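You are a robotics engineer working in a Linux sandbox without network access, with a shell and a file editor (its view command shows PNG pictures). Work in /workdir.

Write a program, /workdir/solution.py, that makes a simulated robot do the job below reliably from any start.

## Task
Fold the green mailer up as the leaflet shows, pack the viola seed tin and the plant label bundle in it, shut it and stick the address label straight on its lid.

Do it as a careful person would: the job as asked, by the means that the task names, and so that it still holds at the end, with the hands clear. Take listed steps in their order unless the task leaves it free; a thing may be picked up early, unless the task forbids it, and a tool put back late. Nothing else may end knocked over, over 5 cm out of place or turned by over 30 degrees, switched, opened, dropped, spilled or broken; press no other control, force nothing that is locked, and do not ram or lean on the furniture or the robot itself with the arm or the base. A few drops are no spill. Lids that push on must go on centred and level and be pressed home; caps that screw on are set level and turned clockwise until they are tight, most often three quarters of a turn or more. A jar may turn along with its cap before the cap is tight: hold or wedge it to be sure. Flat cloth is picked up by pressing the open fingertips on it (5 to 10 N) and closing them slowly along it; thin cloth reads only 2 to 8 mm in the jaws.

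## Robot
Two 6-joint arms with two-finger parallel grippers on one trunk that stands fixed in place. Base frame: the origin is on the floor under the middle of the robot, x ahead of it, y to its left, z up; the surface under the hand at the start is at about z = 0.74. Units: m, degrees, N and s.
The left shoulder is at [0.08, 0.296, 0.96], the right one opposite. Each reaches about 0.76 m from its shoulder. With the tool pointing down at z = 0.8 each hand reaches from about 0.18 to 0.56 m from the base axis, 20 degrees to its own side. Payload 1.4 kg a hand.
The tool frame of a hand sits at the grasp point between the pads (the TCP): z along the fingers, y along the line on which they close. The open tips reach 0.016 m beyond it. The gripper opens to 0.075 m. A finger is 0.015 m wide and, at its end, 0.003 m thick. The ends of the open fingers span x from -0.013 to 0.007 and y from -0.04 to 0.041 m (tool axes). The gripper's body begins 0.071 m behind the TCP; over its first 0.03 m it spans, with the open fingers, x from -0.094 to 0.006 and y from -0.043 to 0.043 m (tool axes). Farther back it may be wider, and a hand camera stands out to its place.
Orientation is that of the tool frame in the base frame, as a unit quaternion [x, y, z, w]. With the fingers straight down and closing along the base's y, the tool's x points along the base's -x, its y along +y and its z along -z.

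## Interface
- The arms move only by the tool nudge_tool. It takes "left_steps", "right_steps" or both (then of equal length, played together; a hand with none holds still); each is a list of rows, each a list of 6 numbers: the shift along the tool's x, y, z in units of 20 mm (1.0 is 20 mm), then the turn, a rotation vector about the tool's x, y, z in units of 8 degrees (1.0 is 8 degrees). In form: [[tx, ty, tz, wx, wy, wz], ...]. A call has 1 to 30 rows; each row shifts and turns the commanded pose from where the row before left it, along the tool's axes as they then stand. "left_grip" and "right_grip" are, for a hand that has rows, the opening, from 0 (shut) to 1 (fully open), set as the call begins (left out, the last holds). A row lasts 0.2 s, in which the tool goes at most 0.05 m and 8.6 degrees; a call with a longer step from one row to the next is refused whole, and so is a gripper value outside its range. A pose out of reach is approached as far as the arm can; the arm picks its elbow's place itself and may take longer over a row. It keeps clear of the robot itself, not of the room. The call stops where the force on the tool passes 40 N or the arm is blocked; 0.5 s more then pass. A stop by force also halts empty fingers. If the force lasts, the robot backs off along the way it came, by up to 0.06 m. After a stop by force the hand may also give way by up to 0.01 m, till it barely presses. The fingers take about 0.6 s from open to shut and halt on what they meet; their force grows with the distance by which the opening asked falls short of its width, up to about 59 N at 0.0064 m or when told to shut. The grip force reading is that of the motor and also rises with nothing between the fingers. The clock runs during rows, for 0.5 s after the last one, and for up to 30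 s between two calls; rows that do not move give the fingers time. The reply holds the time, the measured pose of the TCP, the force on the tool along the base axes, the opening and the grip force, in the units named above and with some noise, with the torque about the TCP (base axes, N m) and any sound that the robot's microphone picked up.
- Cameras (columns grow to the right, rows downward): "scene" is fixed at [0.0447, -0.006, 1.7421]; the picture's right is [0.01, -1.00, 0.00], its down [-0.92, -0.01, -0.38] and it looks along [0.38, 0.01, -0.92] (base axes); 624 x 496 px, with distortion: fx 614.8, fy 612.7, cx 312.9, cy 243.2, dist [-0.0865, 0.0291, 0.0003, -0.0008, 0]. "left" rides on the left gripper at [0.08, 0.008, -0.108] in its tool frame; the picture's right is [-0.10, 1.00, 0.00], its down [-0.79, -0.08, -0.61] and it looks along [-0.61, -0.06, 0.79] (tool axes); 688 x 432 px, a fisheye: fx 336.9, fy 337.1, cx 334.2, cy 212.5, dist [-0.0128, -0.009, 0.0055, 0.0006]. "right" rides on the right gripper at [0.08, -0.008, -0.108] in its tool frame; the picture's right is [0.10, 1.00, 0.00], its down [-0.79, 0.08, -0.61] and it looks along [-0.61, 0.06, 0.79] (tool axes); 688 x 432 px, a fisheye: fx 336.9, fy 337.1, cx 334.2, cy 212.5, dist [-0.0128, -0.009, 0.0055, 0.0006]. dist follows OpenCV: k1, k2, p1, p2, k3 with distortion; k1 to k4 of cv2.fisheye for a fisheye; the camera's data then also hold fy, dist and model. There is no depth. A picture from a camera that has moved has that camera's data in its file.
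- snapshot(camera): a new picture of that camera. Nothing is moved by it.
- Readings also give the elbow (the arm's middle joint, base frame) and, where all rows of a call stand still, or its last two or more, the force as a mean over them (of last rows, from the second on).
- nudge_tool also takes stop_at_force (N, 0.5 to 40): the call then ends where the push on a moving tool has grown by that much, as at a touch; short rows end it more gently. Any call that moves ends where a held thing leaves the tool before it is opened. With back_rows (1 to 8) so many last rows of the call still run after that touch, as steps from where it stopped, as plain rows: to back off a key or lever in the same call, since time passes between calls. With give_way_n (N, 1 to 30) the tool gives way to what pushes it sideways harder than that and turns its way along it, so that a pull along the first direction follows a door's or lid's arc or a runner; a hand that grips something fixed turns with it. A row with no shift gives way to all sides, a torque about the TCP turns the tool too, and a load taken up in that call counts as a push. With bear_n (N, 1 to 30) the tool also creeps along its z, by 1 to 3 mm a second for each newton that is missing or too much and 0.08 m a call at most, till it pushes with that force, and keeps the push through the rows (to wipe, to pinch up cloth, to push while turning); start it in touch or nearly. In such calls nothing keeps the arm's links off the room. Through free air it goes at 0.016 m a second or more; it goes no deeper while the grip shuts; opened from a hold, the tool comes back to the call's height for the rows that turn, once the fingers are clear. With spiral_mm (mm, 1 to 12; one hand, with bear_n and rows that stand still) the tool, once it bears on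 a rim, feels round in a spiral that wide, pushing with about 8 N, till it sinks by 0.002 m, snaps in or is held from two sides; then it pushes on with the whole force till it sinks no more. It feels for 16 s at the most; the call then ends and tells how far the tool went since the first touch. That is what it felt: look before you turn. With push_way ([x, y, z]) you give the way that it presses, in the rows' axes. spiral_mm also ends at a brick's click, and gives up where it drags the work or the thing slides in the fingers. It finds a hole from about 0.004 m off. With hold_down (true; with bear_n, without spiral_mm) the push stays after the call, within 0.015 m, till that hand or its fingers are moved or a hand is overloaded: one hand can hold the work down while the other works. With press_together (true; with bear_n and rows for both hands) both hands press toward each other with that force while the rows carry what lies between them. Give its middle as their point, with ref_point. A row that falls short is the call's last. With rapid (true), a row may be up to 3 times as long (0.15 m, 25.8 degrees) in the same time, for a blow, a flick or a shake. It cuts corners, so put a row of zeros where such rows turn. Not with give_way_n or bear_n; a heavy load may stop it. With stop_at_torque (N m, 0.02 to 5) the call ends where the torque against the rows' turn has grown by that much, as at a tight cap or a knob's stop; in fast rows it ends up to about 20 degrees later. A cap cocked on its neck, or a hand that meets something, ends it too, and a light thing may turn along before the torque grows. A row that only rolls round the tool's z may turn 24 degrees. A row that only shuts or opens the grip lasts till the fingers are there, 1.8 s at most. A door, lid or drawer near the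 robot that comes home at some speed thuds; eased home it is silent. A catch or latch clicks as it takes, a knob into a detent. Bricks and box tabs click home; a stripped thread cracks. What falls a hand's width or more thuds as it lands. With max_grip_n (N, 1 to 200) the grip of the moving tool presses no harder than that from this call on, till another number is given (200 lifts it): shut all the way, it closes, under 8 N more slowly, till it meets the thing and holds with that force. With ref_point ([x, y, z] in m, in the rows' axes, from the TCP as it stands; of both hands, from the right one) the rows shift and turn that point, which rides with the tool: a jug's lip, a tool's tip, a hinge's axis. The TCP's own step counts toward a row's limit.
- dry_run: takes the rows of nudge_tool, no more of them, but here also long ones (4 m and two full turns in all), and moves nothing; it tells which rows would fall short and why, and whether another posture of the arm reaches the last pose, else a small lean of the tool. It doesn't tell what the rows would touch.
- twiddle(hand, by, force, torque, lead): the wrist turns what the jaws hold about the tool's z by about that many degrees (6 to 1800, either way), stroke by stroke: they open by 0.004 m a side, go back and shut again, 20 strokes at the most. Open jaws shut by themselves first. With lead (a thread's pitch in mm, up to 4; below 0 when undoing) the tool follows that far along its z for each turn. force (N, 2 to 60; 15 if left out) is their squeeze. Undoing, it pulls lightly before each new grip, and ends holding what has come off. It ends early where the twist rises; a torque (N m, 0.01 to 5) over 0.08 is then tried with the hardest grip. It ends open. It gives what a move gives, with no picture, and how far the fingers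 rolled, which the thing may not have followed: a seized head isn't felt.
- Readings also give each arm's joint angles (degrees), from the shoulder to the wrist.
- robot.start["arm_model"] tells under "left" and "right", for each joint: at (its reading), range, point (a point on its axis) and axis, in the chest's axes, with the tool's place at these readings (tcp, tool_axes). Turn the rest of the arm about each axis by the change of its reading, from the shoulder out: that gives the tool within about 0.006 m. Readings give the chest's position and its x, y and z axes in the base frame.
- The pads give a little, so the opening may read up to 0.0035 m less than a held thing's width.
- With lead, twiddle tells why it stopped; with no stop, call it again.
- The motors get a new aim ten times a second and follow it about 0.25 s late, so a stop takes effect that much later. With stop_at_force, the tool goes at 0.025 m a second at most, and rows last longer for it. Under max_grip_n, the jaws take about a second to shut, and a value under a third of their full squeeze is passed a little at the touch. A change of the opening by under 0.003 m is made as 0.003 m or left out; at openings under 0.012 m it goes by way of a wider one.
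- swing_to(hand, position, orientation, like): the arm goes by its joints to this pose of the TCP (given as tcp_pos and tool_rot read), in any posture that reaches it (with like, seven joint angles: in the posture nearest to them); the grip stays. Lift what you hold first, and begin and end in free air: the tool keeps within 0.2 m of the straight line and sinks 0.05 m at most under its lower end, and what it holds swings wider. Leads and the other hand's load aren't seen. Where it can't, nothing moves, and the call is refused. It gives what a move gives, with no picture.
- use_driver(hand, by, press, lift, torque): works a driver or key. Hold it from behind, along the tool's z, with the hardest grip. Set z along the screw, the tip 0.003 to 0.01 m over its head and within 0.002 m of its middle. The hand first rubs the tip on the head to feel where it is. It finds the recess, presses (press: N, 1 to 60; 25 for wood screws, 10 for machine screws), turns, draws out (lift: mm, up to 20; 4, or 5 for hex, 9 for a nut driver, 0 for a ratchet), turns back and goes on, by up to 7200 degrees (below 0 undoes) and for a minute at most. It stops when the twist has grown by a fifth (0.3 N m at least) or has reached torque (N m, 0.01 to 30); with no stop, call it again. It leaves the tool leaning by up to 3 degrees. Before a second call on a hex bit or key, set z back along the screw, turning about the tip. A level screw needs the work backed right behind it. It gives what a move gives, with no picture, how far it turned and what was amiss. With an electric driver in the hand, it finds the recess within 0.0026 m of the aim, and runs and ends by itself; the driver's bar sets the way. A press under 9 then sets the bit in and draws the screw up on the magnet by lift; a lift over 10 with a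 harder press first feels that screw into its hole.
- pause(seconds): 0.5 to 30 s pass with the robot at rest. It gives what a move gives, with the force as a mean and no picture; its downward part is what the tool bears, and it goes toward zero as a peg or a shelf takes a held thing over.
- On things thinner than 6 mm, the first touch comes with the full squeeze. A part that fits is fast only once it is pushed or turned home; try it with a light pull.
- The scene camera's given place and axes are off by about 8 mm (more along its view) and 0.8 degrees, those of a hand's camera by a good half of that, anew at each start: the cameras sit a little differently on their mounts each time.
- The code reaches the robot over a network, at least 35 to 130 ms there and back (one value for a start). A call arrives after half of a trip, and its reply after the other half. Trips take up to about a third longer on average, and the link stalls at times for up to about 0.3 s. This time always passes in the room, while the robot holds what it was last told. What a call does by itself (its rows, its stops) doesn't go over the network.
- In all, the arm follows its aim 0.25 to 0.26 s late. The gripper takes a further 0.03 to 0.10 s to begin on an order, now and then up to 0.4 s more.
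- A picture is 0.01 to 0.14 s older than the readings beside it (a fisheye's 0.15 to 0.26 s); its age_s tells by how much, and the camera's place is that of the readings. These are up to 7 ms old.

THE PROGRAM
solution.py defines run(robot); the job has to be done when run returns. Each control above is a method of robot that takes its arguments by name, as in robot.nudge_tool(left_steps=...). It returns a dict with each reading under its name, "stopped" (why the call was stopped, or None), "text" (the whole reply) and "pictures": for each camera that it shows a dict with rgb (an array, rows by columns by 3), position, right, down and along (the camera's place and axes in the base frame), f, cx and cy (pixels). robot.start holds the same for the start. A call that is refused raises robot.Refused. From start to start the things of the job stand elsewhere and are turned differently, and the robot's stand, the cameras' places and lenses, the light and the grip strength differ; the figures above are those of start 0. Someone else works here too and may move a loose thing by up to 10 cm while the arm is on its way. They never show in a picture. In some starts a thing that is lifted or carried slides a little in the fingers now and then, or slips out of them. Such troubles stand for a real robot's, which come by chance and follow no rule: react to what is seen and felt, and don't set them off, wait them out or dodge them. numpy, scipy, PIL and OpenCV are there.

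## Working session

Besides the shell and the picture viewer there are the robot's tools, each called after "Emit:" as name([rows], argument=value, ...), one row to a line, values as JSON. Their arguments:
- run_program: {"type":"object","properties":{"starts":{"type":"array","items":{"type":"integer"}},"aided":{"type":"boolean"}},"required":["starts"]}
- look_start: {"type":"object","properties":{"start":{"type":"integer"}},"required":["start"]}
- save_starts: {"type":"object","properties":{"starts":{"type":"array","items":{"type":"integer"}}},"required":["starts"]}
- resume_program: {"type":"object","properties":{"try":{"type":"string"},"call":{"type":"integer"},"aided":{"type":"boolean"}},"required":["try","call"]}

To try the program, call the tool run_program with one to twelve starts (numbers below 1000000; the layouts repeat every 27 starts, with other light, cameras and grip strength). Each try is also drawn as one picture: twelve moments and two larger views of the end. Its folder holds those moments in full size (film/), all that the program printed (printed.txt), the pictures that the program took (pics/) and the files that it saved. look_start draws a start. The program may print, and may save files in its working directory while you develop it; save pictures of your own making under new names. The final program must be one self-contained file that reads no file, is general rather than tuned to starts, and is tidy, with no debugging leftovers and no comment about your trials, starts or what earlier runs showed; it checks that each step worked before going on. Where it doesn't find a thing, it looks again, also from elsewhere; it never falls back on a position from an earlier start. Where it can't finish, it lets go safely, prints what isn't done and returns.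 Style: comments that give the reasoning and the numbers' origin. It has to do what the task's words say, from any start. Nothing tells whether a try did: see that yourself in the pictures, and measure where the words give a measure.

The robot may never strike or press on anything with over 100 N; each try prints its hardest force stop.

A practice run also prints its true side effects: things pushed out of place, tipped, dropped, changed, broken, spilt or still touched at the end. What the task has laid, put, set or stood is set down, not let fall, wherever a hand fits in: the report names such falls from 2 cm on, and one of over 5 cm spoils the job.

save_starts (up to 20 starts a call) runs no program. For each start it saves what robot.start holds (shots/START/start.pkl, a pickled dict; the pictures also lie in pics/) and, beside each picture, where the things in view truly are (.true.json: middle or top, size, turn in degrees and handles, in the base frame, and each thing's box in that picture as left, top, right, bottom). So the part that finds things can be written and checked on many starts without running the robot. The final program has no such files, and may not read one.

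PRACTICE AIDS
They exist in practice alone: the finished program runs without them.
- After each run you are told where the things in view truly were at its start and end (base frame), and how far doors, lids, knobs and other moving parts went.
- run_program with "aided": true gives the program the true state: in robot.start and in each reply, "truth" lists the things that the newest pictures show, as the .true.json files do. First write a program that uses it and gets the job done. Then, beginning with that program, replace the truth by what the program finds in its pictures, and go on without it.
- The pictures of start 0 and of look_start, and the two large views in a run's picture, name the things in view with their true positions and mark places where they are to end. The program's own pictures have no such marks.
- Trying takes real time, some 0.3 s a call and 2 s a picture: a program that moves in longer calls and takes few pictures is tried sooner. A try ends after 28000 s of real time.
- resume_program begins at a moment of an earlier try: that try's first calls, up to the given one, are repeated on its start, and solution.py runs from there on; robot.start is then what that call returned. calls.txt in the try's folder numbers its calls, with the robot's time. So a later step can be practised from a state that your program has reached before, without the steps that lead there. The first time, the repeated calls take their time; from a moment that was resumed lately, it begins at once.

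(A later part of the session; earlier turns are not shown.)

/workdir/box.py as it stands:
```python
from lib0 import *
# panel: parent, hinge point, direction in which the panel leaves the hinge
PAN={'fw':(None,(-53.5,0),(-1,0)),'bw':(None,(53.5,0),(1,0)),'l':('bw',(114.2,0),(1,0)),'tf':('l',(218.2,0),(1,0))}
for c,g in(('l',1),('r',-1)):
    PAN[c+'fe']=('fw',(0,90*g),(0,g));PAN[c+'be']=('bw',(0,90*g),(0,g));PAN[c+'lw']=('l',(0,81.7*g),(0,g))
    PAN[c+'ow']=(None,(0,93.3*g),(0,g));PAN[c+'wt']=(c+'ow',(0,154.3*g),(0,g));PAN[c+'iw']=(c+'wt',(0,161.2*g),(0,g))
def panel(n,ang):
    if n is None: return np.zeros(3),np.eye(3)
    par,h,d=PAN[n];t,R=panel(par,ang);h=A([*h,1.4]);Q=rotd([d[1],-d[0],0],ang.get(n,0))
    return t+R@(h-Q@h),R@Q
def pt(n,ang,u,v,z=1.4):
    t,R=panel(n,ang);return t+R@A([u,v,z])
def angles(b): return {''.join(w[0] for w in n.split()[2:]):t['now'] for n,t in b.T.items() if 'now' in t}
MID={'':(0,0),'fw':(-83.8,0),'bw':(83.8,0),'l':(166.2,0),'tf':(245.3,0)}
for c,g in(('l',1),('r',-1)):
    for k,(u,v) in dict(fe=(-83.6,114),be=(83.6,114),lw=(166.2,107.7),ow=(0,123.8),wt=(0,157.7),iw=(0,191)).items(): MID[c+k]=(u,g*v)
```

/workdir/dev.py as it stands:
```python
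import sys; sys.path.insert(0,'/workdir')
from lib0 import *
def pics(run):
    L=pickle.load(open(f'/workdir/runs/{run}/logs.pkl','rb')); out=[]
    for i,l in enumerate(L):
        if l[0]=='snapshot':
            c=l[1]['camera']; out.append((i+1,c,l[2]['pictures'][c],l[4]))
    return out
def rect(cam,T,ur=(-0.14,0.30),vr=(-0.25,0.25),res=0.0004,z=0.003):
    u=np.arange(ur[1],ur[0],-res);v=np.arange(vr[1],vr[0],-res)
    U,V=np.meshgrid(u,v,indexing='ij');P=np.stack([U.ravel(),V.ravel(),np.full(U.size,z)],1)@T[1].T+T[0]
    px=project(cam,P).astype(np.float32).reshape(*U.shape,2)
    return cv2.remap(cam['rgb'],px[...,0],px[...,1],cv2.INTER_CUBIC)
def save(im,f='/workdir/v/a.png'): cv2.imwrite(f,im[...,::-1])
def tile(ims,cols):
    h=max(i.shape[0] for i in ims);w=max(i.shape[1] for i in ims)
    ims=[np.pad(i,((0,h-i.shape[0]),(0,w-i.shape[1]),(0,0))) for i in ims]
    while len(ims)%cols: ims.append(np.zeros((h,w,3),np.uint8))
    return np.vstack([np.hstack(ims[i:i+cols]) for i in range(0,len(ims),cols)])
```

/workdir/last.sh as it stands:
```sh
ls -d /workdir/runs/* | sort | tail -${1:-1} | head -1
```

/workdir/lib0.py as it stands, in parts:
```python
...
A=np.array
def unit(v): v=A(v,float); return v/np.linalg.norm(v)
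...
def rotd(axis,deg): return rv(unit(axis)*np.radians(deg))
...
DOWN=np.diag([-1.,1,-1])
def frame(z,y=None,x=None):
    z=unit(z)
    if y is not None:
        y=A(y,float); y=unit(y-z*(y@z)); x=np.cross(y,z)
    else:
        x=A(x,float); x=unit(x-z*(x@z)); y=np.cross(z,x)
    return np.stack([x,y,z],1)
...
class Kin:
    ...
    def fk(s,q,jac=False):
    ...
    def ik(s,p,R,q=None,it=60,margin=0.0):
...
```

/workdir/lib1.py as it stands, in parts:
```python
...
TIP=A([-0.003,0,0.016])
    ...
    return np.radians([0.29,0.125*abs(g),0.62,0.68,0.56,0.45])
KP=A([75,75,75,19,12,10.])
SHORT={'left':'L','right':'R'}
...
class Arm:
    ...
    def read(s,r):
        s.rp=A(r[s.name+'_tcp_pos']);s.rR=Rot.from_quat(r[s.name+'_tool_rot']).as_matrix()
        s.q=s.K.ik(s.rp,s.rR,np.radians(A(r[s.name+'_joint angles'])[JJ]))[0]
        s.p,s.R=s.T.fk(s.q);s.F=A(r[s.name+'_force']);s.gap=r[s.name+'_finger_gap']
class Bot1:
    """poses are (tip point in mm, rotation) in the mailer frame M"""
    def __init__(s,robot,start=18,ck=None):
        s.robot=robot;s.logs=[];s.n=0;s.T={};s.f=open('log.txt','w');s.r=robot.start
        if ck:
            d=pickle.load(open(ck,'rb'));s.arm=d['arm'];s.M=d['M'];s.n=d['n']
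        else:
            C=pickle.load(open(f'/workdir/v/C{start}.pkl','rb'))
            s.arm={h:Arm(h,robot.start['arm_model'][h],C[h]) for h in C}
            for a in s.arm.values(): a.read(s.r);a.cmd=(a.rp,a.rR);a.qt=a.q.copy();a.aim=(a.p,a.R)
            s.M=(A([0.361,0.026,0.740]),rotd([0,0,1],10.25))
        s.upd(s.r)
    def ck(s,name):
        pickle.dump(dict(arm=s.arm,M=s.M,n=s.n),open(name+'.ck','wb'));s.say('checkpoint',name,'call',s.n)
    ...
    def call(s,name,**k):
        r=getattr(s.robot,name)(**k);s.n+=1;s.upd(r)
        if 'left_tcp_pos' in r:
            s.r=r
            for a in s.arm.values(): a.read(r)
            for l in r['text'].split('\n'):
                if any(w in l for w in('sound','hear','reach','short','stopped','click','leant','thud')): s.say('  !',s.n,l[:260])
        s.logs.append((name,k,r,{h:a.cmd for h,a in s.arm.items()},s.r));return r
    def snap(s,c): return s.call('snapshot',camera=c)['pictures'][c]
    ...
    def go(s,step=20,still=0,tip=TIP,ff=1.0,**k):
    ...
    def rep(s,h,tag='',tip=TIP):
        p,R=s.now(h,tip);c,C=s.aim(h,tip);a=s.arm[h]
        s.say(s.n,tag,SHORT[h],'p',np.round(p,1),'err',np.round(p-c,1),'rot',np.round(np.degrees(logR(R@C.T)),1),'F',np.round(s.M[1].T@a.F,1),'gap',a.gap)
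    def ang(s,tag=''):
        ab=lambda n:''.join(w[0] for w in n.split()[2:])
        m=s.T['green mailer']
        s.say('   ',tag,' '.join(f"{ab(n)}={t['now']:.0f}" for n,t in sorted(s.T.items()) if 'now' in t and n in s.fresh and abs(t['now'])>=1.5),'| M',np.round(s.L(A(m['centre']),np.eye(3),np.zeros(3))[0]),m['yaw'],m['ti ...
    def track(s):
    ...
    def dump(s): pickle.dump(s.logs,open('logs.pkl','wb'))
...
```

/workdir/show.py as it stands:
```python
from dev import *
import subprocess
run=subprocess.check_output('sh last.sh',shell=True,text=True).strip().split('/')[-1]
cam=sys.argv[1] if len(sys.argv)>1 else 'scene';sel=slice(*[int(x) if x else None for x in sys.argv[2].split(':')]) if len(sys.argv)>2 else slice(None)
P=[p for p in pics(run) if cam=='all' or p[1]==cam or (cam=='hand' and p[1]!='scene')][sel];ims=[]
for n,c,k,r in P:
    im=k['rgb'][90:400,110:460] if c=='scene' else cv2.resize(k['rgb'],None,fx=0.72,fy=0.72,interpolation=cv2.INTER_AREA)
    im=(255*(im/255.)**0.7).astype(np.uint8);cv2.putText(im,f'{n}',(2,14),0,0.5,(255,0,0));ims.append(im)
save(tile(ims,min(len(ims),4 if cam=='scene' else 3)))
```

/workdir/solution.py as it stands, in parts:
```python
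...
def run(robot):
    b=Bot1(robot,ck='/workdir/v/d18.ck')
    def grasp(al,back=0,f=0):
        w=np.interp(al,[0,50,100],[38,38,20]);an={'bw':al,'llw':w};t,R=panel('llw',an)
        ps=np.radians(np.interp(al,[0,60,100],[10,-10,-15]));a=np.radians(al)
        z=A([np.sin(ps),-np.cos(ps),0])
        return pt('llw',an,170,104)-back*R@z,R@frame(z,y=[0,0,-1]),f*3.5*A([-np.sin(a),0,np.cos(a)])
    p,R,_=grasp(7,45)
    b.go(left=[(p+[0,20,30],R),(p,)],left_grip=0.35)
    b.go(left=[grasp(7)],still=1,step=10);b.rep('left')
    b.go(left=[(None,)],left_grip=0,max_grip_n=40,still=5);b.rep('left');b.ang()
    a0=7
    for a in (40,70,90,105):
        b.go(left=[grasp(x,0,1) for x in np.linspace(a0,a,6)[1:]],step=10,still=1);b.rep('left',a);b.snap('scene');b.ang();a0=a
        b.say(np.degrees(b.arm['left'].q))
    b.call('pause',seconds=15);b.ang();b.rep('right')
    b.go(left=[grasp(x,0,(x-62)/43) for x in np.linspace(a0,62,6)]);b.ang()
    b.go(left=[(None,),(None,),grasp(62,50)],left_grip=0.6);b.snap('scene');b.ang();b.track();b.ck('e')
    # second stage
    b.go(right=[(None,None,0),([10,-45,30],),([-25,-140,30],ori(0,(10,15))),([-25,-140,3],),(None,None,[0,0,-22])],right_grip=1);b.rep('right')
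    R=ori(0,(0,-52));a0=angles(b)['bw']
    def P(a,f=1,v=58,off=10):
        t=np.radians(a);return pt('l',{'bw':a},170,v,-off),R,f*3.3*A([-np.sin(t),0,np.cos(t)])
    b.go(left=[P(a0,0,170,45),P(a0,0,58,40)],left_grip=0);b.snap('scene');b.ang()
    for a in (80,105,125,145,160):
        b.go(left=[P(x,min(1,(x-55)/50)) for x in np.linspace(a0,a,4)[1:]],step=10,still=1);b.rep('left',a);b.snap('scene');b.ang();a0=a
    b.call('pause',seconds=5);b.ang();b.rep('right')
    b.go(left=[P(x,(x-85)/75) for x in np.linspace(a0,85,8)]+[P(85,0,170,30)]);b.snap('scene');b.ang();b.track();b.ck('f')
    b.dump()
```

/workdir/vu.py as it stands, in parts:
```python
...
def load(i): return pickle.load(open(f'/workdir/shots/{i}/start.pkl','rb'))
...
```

View /workdir/v/a.png

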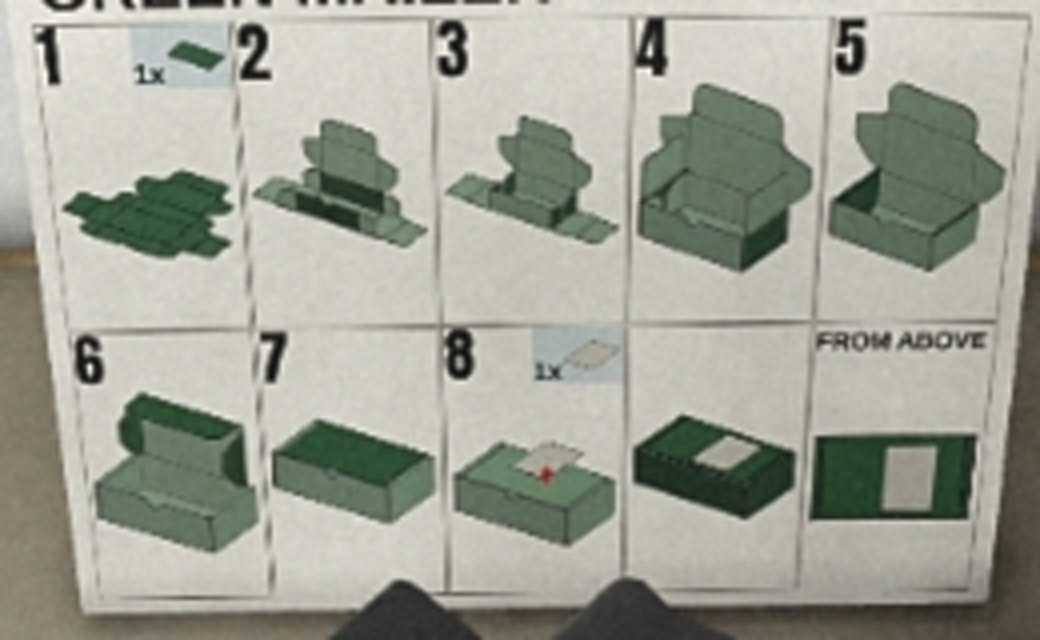

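```bash
cd /workdir
cat > geo.py <<'EOF'
from lib1 import *
from box import *
from matplotlib.path import Path
POLY={None:[(-53.5,-93.3),(53.5,-93.3),(53.5,93.3),(-53.5,93.3)],'fw':[(-113.5,-90),(-53.5,-90),(-53.5,90),(-113.5,90)],'bw':[(53.5,-90),(114.2,-90),(114.2,90),(53.5,90)],
 'l':[(114.2,-81.7),(218.2,-81.7),(218.2,81.7),(114.2,81.7)],'tf':[(218.2,-77),(254,-77),(267,-72),(272.4,-58),(272.4,58),(267,72),(254,77),(218.2,77)]}
for c,g in(('l',1),('r',-1)):
    H=dict(fe=[(-56,90),(-111.5,90),(-110,114),(-95.5,138),(-56,138)],be=[(56,90),(111.5,90),(110,114),(95.5,138),(56,138)],lw=[(117,81.7),(210.5,81.7),(192.5,133.7),(160,133.7),(141.5,120.5),(125,103.5),(117.5,90)],
      ow=[(-54.7,93.3),(54.7,93.3),(54.7,154.3),(-54.7,154.3)],wt=[(-50.3,154.3),(50.3,154.3),(50.3,161.2),(-50.3,161.2)],iw=[(-50.3,161.2),(50.3,161.2),(47.5,219),(-47.5,219)])
    for k,P in H.items(): POLY[c+k]=[(u,g*v) for u,v in P]
def grid(xs,ys,zs): return np.stack(np.meshgrid(xs,ys,zs,indexing='ij'),-1).reshape(-1,3)
ls=np.linspace
def handpts(gap):
    F=[]
    for d in ls(0,87,13):
        for sg in(1,-1):
            for x in ls(5,-10-65*d/87,2+int(d/10)):
                for t in(0,3+(min(22,43-gap/2+8)-3)*d/87): F.append([x,sg*(gap/2+t),16-d,0])
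    F=A(F);out={'tip':F[F[:,2]>0],'finger':F[F[:,2]<=0]}
    out['body']=np.c_[grid(ls(-94,6,9),ls(-45,45,9),[-71,-86,-101,-115]),np.zeros(324)]
    out['wrist']=A([[-44,0,z,32] for z in(-130,-150,-170,-190)],float)
    out['cam']=A([[88,0,-118,25]]+[[x,0,-120,7] for x in(10,25,40,55)],float)
    return out
def pdist(P,poly):
    poly=A(poly,float);a=poly;d=np.roll(poly,-1,0)-a
    t=np.clip(((P[:,None,:2]-a)*d).sum(2)/(d*d).sum(1),0,1);e=np.linalg.norm(P[:,None,:2]-a-t[...,None]*d,axis=2).min(1)
    e[Path(poly).contains_points(P[:,:2])]=0
    return np.hypot(e,P[:,2]-1.4)-1.4
S18=pickle.load(open('/workdir/shots/18/start.pkl','rb'));KK={h:Kin(S18['arm_model'][h]) for h in('left','right')}
def reach(h,p,R,x=0.36,y=0,tip=TIP,yaw=0):
    K=KK[h];Z=rotd([0,0,1],yaw);R=Z@R;P=A([x,y,0.74])+Z@A(p)/1000-R@tip
    w=P-0.17*R[:,2]-0.044*R[:,0];az=np.arctan2(w[1]-K.pt[0][1],w[0]-0.06);best=None
    for j7 in(0,1.3,-1.3):
        q,e=K.ik(P,R,A([-az,0.6,1.7,0.3,1.57,j7]),it=40)
        if best is None or e<best[1]-1e-4: best=(q,e)
        if e<1e-4: break
    q,e=best;lo=K.lim[:,0].copy();lo[2]=np.radians(22)
    return q,e,np.degrees(np.minimum(q-lo,K.lim[:,1]-q)).min() if e<1e-3 else -e*1000
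def cloud(h,p,R,gap=0,tip=TIP,x=0.36):
    o=A(p,float)-R@tip*1000;out={k:np.c_[P[:,:3]@R.T+o,P[:,3]] for k,P in handpts(gap).items()}
    q,e,m=reach(h,p,R,x,0,tip);Pj=(KK[h].fk(q,True)[3]-[x,0,0.74])*1000
    if e<1e-3: out['arm']=A([[*(Pj[i]+(Pj[i+1]-Pj[i])*t),36] for i in(2,3) for t in ls(0,1,8)])
    return out
def clear(C,ang,skip=(),lim=8,table=True):
    res=[]
    for n,poly in POLY.items():
        t,R=panel(n,ang)
        if abs(R[2,2])>0.999 and abs(t[2])<0.5: continue
        for k,P in C.items():
            if (k,n) in skip or n in skip: continue
            d=(pdist((P[:,:3]-t)@R,poly)-P[:,3]).min()
            if d<lim: res.append((round(float(d)),k,n))
    if table:
        for k,P in C.items():
            d=(P[:,2]-P[:,3]).min()-3
            if k not in('tip','finger') and d<lim: res.append((round(float(d)),k,'table'))
    return sorted(res)
def between(C,D):
    a=np.vstack(list(C.values()));b=np.vstack(list(D.values()))
    from scipy.spatial.distance import cdist
    return (cdist(a[:,:3],b[:,:3])-a[:,3,None]-b[None,:,3]).min()
def body(C,x=0.36):
    P=np.vstack([v for k,v in C.items()]);X=P[:,0]+x*1000;Z=P[:,2]+740
    return (np.hypot(np.maximum(X-110,0),np.maximum(Z-915,0))-P[:,3]).min()
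def report(tag,h,p,R,ang,gap=0,tip=TIP,other=None,skip=(),xs=(0.31,0.37,0.44)):
    C=cloud(h,p,R,gap,tip)
    print(tag,'IK',[round(reach(h,p,R,x,0,tip)[2]) for x in xs],'body',round(body(cloud(h,p,R,gap,tip,xs[0]),xs[0])),'' if other is None else f'other {between(C,other):.0f}',' '.join(f'{k}/{n}:{d}' for d,k,n in clear(C,ang,skip)))
    return C
def tilted(az,tilt,roll=0):
    """wrist lies toward azimuth az (0 = +u, 90 = +v, 180 = robot), tilt from vertical; roll 0 = camera underneath"""
    return rotd([0,0,1],az-180)@rotd([0,1,0],-tilt)@DOWN@rotd([0,0,1],-roll)
EOF
cat > g1.py <<'EOF'
from geo import *
def grasp(al,d):
    t,R=panel('l',{'bw':al});n=R[:,2];d=unit(d);s=R[:,0]
    w=np.degrees(np.arctan2(d@n,d[1]));an={'bw':al,'llw':w};t,R=panel('llw',an)
    return pt('llw',an,170,104),frame(-d,y=-R[:,2]),an
for H in (([5,-45,3],tilted(190,42,80)),([10,-45,3],tilted(200,40,0))):
  for al in(0,90,120,130):
    C=report(f'hold {al}','right',*H,{'bw':al},gap=0 if H[0][0]==5 else 75)
C=cloud('right',[5,-45,3],tilted(190,42,80))
for al in(0,30,60,90,110,130,150):
    p,R,an=grasp(al,[-0.1,0.8,0.6]);report(f'{al} w={an["llw"]:.0f}','left',p,R,an,other=C,skip=('llw',));print('    ',np.degrees(reach('left',p,R)[0]).round())
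EOF
python g1.py
```

```text
Traceback (most recent call last):
  File "/workdir/g1.py", line 1, in <module>
    from geo import *
  File "/workdir/geo.py", line 3, in <module>
    from matplotlib.path import Path
ModuleNotFoundError: No module named 'matplotlib'
```

```bash
cd /workdir; python - <<'EOF'
s=open('geo.py').read()
s=s.replace("from matplotlib.path import Path\n","")
s=s.replace("    e[Path(poly).contains_points(P[:,:2])]=0\n","    c=d[:,0]*(P[:,None,1]-a[:,1])-d[:,1]*(P[:,None,0]-a[:,0]);e[(c>=0).all(1)|(c<=0).all(1)]=0\n")
open('geo.py','w').write(s)
EOF
python g1.py
```

```text
hold 0 IK [39, 46, 57] body 35  
hold 90 IK [39, 46, 57] body 35  
hold 120 IK [39, 46, 57] body 35  
hold 130 IK [39, 46, 57] body 35  arm/tf:-25 body/l:0 body/tf:1 wrist/tf:5
hold 0 IK [33, 43, 57] body 39  
hold 90 IK [33, 43, 57] body 39  
hold 120 IK [33, 43, 57] body 39  arm/tf:-30 wrist/tf:-15 wrist/l:-13 wrist/rlw:-5 body/l:-1 body/rlw:-1 body/tf:-1 finger/bw:-1 finger/l:-1 finger/rlw:-1 finger/rbe:3
hold 130 IK [33, 43, 57] body 39  wrist/tf:-22 wrist/l:-19 wrist/rlw:-9 body/l:-1 body/tf:-1 finger/bw:-1 finger/l:-1 finger/rlw:-1 body/rlw:0 finger/rbe:2 tip/bw:2 arm/tf:5 tip/rbe:6
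0 w=37 IK [37, 37, -20] body 233 other 164 
     [ 6. 65. 70. 27. 39. 17.]
30 w=35 IK [37, 37, 9] body 227 other 178 
     [ 8. 51. 81. 29. 39. -5.]
60 w=26 IK [38, 38, 37] body 209 other 138 
     [ 10.  35.  99.  25.  40. -29.]
90 w=7 IK [40, 39, 38] body 193 other 98 
     [ 13.  19. 119.  17.  41. -59.]
110 w=-8 IK [30, 36, 33] body 140 other 75 
     [ 15.  11. 134.   9.  42. -81.]
130 w=-21 IK [17, 16, 11] body 79 other 65 
     [  17.    6.  147.   -2.   43. -102.]
150 w=-30 IK [4, -11, -30] body 44 other 63 
     [  18.   10.  158.  -17.   44. -118.]
```

```bash
cd /workdir; cat >> lib1.py <<'EOF'
def tilted(az,tilt,roll=0):
    """wrist lies toward azimuth az (0 = +u, 90 = +v, 180 = robot), tilt from vertical; roll 0 = camera underneath"""
    return rotd([0,0,1],az-180)@rotd([0,1,0],-tilt)@DOWN@rotd([0,0,1],-roll)
EOF
sed -i 's/KP=A(\[75,75,75,19,12,10.\])/KP=A([75,75,75,19,12,9.])*0.85/' lib1.py
cat > exp/e16.py <<'EOF'
import sys; sys.path.insert(0,'/workdir')
from lib1 import *
from box import *
def run(robot):
    b=Bot1(robot,ck='/workdir/v/d18.ck')
    b.go(right=[(None,None,0),([10,-45,25],),([0,-45,25],tilted(190,44,80)),([0,-45,4],),(None,None,[0,0,-17])]);b.rep('right')
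    def grasp(al,back=0,f=0,lid=-3):
        an={'bw':al,'l':lid};t,R=panel('l',an);d=unit([-0.1,0.8,0.6]);a=np.radians(al)
        an['llw']=np.degrees(np.arctan2(d@R[:,2],d[1]));t,R=panel('llw',an)
        return pt('llw',an,170,102)+back*d,frame(-d,y=-R[:,2]),f*3.3*A([-np.sin(a),0,np.cos(a)])
    p,R,_=grasp(8,45)
    b.go(left=[(p+[0,20,30],R),(p,)],left_grip=0.35)
    b.go(left=[grasp(9)],still=1,step=10);b.rep('left')
    b.go(left=[(None,)],left_grip=0,max_grip_n=22,still=5);b.rep('left');b.ang()
    a0=9
    for a in (40,70,90,110,125,135):
        b.go(left=[grasp(x,0,1) for x in np.linspace(a0,a,6)[1:]],step=10,still=1);b.rep('left',a);b.snap('scene');b.ang();a0=a
    b.call('pause',seconds=20);b.ang();b.rep('right')
    b.go(left=[grasp(x,0,(x-80)/55) for x in np.linspace(a0,80,8)]);b.ang()
    b.go(left=[(None,),(None,),grasp(80,60)],left_grip=0.6);b.snap('scene');b.ang();b.track();b.ck('e')
    b.dump()
EOF
cp exp/e16.py solution.py
```

```text
(no output)
```

Emit:
resume_program(try="017_start18", call=33, aided=true)

```text
start 18: the program ran to its end; ended at 112 s after 20 calls; force stops 0; side effects: sp box is still touched; picture: runs/019_start18/film.png
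truly, at the start (base frame, m): green mailer middle [0.361, 0.026, 0.741], turned -80.0 degrees; viola seed tin middle [0.336, 0.333, 0.748], turned -84.0 degrees; green mailer inside top [0.365, 0.027, 0.743], turned -80.0 degrees; plant label bundle middle [0.573, 0.271, 0.748], turned 88.0 degrees; address label middle [0.583, -0.3, 0.815], turned -84.0 degrees; green mailer left inner wall middle [0.327, 0.214, 0.741], turned to 0.0 degrees (shut 90.0, open 0.0); green mailer left wall top middle [0.333, 0.182, 0.741], turned to 0.0 degrees (shut 90.0, open 0.0); green mailer left outer wall middle [0.339, 0.148, 0.741], turned to -0.0 degrees (shut 90.0, open 0.0); green mailer left front ear middle [0.259, 0.123, 0.741], turned to -0.0 degrees (shut 90.0, open 0.0); green mailer left back ear middle [0.422, 0.152, 0.741], turned to 0.0 degrees (shut 90.0, open 0.0); green mailer right front ear middle [0.3, -0.1, 0.741], turned to -0.0 degrees (shut 90.0, open 0.0); green mailer front wall middle [0.278, 0.011, 0.741], turned to 0.0 degrees (shut 90.0, open 0.0); green mailer right outer wall middle [0.383, -0.096, 0.741], turned to -0.0 degrees (shut 90.0, open 0.0); green mailer right wall top middle [0.389, -0.129, 0.741], turned to 0.0 degrees (shut 90.0, open 0.0); green mailer right inner wall middle [0.395, -0.162, 0.741], turned to 0.0 degrees (shut 90.0, open 0.0); green mailer left lid wing middle [0.506, 0.158, 0.741], turned to 0.0 degrees (shut 90.0, open 0.0)
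truly, at the end (base frame, m): green mailer middle [0.361, 0.03, 0.741], turned -78.0 degrees; viola seed tin middle [0.336, 0.333, 0.748], turned -84.0 degrees; green mailer inside top [0.365, 0.031, 0.743], turned -78.0 degrees; plant label bundle middle [0.573, 0.271, 0.748], turned 88.0 degrees; address label middle [0.583, -0.3, 0.815], turned -84.0 degrees; green mailer right outer wall middle [0.387, -0.091, 0.742], turned to 0.7 degrees (shut 90.0, open 0.0); green mailer left lid wing middle [0.429, 0.151, 0.848], turned to 4.6 degrees (shut 90.0, open 0.0); green mailer front wall middle [0.279, 0.013, 0.742], turned to 0.1 degrees (shut 90.0, open 0.0); green mailer right front ear middle [0.304, -0.098, 0.742], turned to 1.4 degrees (shut 90.0, open 0.0); green mailer back wall middle [0.424, 0.043, 0.77], turned to 69.5 degrees (shut 90.0, open 0.0); green mailer right back ear middle [0.447, -0.068, 0.769], turned to 0.1 degrees (shut 90.0, open 0.0); green mailer right wall top middle [0.394, -0.124, 0.742], turned to -0.0 degrees (shut 90.0, open 0.0); green mailer right inner wall middle [0.401, -0.157, 0.743], turned to -0.0 degrees (shut 90.0, open 0.0); green mailer left back ear middle [0.4, 0.154, 0.769], turned to 0.1 degrees (shut 90.0, open 0.0); green mailer right lid wing middle [0.474, -0.053, 0.848], turned to 0.1 degrees (shut 90.0, open 0.0); green mailer lid middle [0.452, 0.049, 0.847], turned to 0.2 degrees (shut 90.0, open 0.0)
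truly, parts that move: green mailer left inner wall turns from 90 (shut) to 0 (open) degrees: 0 at the start, 0 to 0 on the way, 0 at the end; green mailer left wall top turns from 90 (shut) to 0 (open) degrees: 0 at the start, 0 to 0 on the way, -0 at the end; green mailer left outer wall turns from 90 (shut) to 0 (open) degrees: -0 at the start, -0 to -0 on the way, 0 at the end; green mailer left front ear turns from 90 (shut) to 0 (open) degrees: -0 at the start, -0 to -0 on the way, 0 at the end; green mailer left back ear turns from 90 (shut) to 0 (open) degrees: 0 at the start, 0 to 0.1 on the way, 0.1 at the end; green mailer right front ear turns from 90 (shut) to 0 (open) degrees: -0 at the start, -0 to 1.5 on the way, 1.4 at the end; green mailer front wall turns from 90 (shut) to 0 (open) degrees: 0 at the start, 0 to 0.1 on the way, 0.1 at the end; green mailer right outer wall turns from 90 (shut) to 0 (open) degrees: -0 at the start, -0 to 1.9 on the way, 0.7 at the end
```

```bash
cd /workdir; cat $(sh last.sh)/log.txt; python show.py scene 3:7
```

```text
34  R p [ -5.1 -51.   -4.2] err [-5.1 -6.  -8.2] rot [-1.1  0.2 -0.1] F [-2.8 -1.3 21.8] gap 0.0
36  L p [166.5  97.7  26.1] err [-1.2 -0.2 -2.9] rot [-0.2  0.6 -0.2] F [-1.6  0.8  0.9] gap 0.0258
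37  L p [169.2  97.1  25.9] err [ 1.6 -0.8 -3.1] rot [-0.2 -0.4 -0.2] F [2.4 0.7 1.6] gap 0.0024
     bw=8 llw=37 | M [-0. -0.  1.] -81.0 0 
38 40 L p [138.1  96.7  80.7] err [ 0.3 -1.8 -2.3] rot [ 0.  -0.2 -0.2] F [ 3.8 -0.4 -3.8] gap 0.0024
     bw=38 llw=34 | M [ 1. -0.  3.] -81.0 1 
40 70 L p [ 90.7  98.1 109.5] err [ 1.7 -2.4 -3.3] rot [-0.2 -0.4  0.2] F [ 4.6  0.9 -2.5] gap 0.0024
     bw=66 llw=23 rfe=2 row=2 | M [ 1. -0.  4.] -81.0 1 
42 90 L p [ 54.1 101.  113.8] err [ 1.  -0.7 -4.2] rot [-0.2 -0.4 -0. ] F [ 4.   1.6 -1.9] gap 0.0024
     bw=87 llw=10 rfe=2 row=2 | M [0. 1. 3.] -81.0 1 
44 110 L p [ 17.6 102.9 106.6] err [-0.7  1.  -5.8] rot [ 0.3 -0.2  0.1] F [ 2.5  2.4 -0.8] gap 0.0024
     bw=108 llw=-6 row=2 | M [-1.  1.  3.] -80.0 1 
46 125 L p [ -5.3 102.9  96. ] err [ 0.7  1.7 -5.4] rot [0.9 0.2 0.9] F [ 4.2 -1.1  0. ] gap 0.0024
     bw=121 llw=-17 | M [-3.  1.  1.] -79.0 0 
  ! 48 the right forearm leant on something, up to 4 N
48 135 L p [-12.7 101.9  91.8] err [8.4 1.5 0.9] rot [-0.   0.   2.8] F [ 5.1 -0.1  3. ] gap 0.0037
     bw=123 llw=-19 l=6 | M [-3.  1.  1.] -79.0 0 
     bw=124 llw=-20 l=6 | M [-3.  1.  1.] -79.0 0 
50  R p [ -5.5 -50.9  -4.6] err [-5.5 -5.9 -8.6] rot [-1.4 -0.7  0. ] F [-1.9  1.2 19.3] gap 0.0
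     bw=76 llw=14 | M [-4.  1.  1.] -78.0 0 
     bw=70 llw=5 | M [-4.  1.  1.] -78.0 0 
   track [361.3  30. ] 11.9 res 3.1 12
checkpoint e call 53
```

View /workdir/v/a.png

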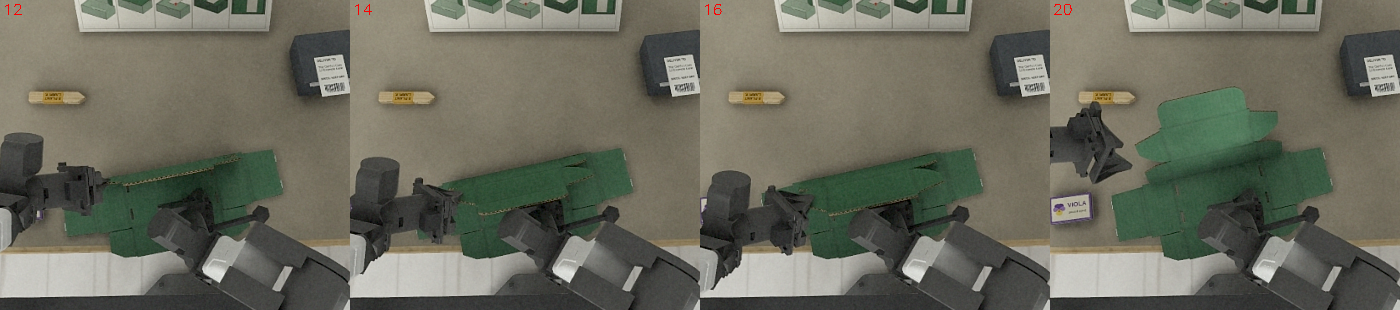

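```bash
cd /workdir; cp runs/019_start18/e.ck v/e18.ck
cat > g2.py <<'EOF'
from geo import *
an={'bw':70}
H=report('drag','right',[5,-20,3],tilted(225,25),an,gap=75)
f=A([0.002,0,0.016])
for R in (ori(-90,(18,-8)),):
  print(R.round(2))
  for a in(0,60): report(f'strut {a}','left',pt('fw',{'fw':a},-113.5,30),R,dict(an,fw=a),gap=30,other=H,skip=('fw',))
H=report('hold2','right',[26,-40,3],tilted(200,18),an,gap=75)
for a in(30,60,90,120,165): report(f'push {a}','left',pt('fw',{'fw':a},-103,62,-3),ori(-90,(22,-28)),dict(an,fw=a),other=H,skip=(('tip','fw'),));print('   holder',clear(H,dict(an,fw=a)))
EOF
python g2.py
```

```text
drag IK [49, 61, 73] body 82  
[[ 0.02  0.95  0.31]
 [ 0.99  0.02 -0.14]
 [-0.14  0.31 -0.94]]
strut 0 IK [42, 47, 56] body -3 other 29 
strut 60 IK [47, 53, 64] body 31 other 17 
hold2 IK [59, 68, 60] body 81  body/l:-1 finger/bw:7 finger/l:7 tip/bw:7
push 30 IK [15, 21, 33] body 3 other 77 finger/fw:4
   holder [(-1, 'body', 'l'), (7, 'finger', 'bw'), (7, 'finger', 'l'), (7, 'tip', 'bw')]
push 60 IK [17, 25, 37] body 21 other 75 finger/fw:4
   holder [(-1, 'body', 'l'), (7, 'finger', 'bw'), (7, 'finger', 'l'), (7, 'tip', 'bw')]
push 90 IK [21, 29, 42] body 46 other 65 finger/fw:6
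   holder [(-1, 'body', 'l'), (7, 'finger', 'bw'), (7, 'finger', 'l'), (7, 'tip', 'bw')]
push 120 IK [23, 33, 47] body 70 other 51 
   holder [(-1, 'body', 'l'), (7, 'finger', 'bw'), (7, 'finger', 'l'), (7, 'tip', 'bw')]
push 165 IK [26, 37, 52] body 82 other 28 
   holder [(-1, 'body', 'l'), (0, 'tip', 'fw'), (4, 'finger', 'fw'), (7, 'finger', 'bw'), (7, 'finger', 'l'), (7, 'tip', 'bw')]
```

```bash
cd /workdir; ls; cat lib0.py
```

```text
__pycache__
box.py
cal1.py
cal2.py
cal3.py
dev.py
exp
fit0.py
fr.py
fr2.py
g1.py
g2.py
geo.py
last.sh
lib0.py
lib1.py
mont.py
pics
runs
shots
show.py
solution.py
start0
v
vu.py
import numpy as np, pickle, os, cv2, json
from scipy.spatial.transform import Rotation as Rot
A=np.array
def unit(v): v=A(v,float); return v/np.linalg.norm(v)
def rv(v): return Rot.from_rotvec(v).as_matrix()
def rotd(axis,deg): return rv(unit(axis)*np.radians(deg))
def logR(R): return Rot.from_matrix(R).as_rotvec()
DOWN=np.diag([-1.,1,-1])
def frame(z,y=None,x=None):
    z=unit(z)
    if y is not None:
        y=A(y,float); y=unit(y-z*(y@z)); x=np.cross(y,z)
    else:
        x=A(x,float); x=unit(x-z*(x@z)); y=np.cross(z,x)
    return np.stack([x,y,z],1)
JJ=[0,1,3,4,5,6]
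class Kin:
    def __init__(s,m,chest=(0,0,0.9602)):
        s.q0=np.radians(A(m['at']))[JJ]; s.lim=np.radians(A(m['range']))[JJ]
        s.pt=A(m['point'])[JJ]+A(chest); s.ax=A([unit(a) for a in A(m['axis'])[JJ]])
        s.p0=A(m['tcp'])+A(chest); s.R0=Rot.from_matrix(A(m['tool_axes']).T).as_matrix()
    def fk(s,q,jac=False):
        R=np.eye(3);t=np.zeros(3);P=[];W=[]
        for i in range(6):
            P.append(R@s.pt[i]+t);W.append(R@s.ax[i])
            a=s.ax[i];th=q[i]-s.q0[i]
            K=A([[0,-a[2],a[1]],[a[2],0,-a[0]],[-a[1],a[0],0]])
            Ri=np.eye(3)+np.sin(th)*K+(1-np.cos(th))*K@K
            t=t+R@(s.pt[i]-Ri@s.pt[i]);R=R@Ri
        p=R@s.p0+t;Rt=R@s.R0
        if not jac: return p,Rt
        P=A(P);W=A(W)
        return p,Rt,np.vstack([np.cross(W,p-P).T,W.T]),P
    def ik(s,p,R,q=None,it=60,margin=0.0):
        q=A(s.q0 if q is None else q,float)
        lo=s.lim[:,0]+margin;hi=s.lim[:,1]-margin
        for _ in range(it):
            pp,RR,J,_P=s.fk(q,True)
            e=np.r_[p-pp,0.2*logR(R@RR.T)]
            if np.abs(e).max()<1e-5: break
            J=J.copy();J[3:]*=0.2
            dq=np.linalg.solve(J.T@J+1e-5*np.eye(6),J.T@e)
            dq*=min(1,0.4/np.abs(dq).max())
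            q=np.clip(q+dq,lo,hi)
        return q,np.linalg.norm(e)
def project(cam,P):
    P=np.atleast_2d(P)-cam['position']
    x=P@cam['right'];y=P@cam['down'];z=P@cam['along']
    d=cam.get('dist',[0]*5)
    if cam.get('model')=='fisheye':
        r=np.hypot(x,y)+1e-12;th=np.arctan2(r,z)
        td=th*(1+d[0]*th**2+d[1]*th**4+d[2]*th**6+d[3]*th**8)
        u,v=x/r*td,y/r*td
    else:
        a,b=x/z,y/z;r2=a*a+b*b;k=1+d[0]*r2+d[1]*r2**2+d[4]*r2**3
        u=a*k+2*d[2]*a*b+d[3]*(r2+2*a*a);v=b*k+d[2]*(r2+2*b*b)+2*d[3]*a*b
    return np.stack([cam['f']*u+cam['cx'],cam.get('fy',cam['f'])*v+cam['cy']],-1)
class Bot:
    def __init__(s,robot):
        s.robot=robot; s.r=robot.start; s.n=0; s.logs=[]; s.T={}
        s.cmd={h:s.pose(h) for h in ('left','right')}
        s.f=open('log.txt','w'); s.upd(robot.start)
    def say(s,*a): print(*a,file=s.f,flush=True)
    def upd(s,r):
        for t in r.get('truth',[]): s.T[t['name']]=t
    def pose(s,h): return A(s.r[h+'_tcp_pos']),Rot.from_quat(s.r[h+'_tool_rot']).as_matrix()
    def call(s,name,**k):
        r=getattr(s.robot,name)(**k); s.n+=1; s.upd(r)
        if 'left_tcp_pos' in r: s.r=r
        s.logs.append((name,k,r,dict(s.cmd),s.r)); return r
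    def snap(s,c): return s.call('snapshot',camera=c)['pictures'][c]
    def swing(s,h,p,R):
        s.cmd[h]=(A(p,float),R)
        return s.call('swing_to',hand=h,position=[float(x) for x in p],orientation=Rot.from_matrix(R).as_quat().tolist())
    def rows(s,h,path,step=0.03,deg=8):
        p,R=s.cmd[h];out=[]
        for p1,R1 in path:
            w=logR(R.T@R1);n=max(1,int(np.ceil(max(np.linalg.norm(p1-p)/step,np.degrees(np.linalg.norm(w))/deg)-1e-9)))
            d=(p1-p)/n
            for i in range(n):
                out.append(np.r_[R.T@d/0.02,np.degrees(w/n)/8].tolist());R=R@rv(w/n)
            p,R=A(p1,float),R1
        s.cmd[h]=(p,R);return out
    def go(s,h,path,grip=None,step=0.03,deg=8,still=0,**k):
        rows=s.rows(h,path,step,deg)+[[0]*6]*still
        for i in range(0,len(rows),30):
            kk=dict(k);kk[h+'_steps']=rows[i:i+30]
            if grip is not None: kk[h+'_grip']=grip
            r=s.call('nudge_tool',**kk)
            if r['stopped']: break
        return r
    def rep(s,h,tag=''):
        p,R=s.pose(h);c,C=s.cmd[h]
        s.say(s.n,tag,h,'p',np.round(p*1000,1),'p-cmd',np.round((p-c)*1000,1),'rot',np.round(np.degrees(logR(R@C.T)),1),'F',s.r[h+'_force'],'gap',s.r[h+'_finger_gap'],s.r['stopped'] or '')
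    def dump(s): pickle.dump(s.logs,open('logs.pkl','wb'))
```

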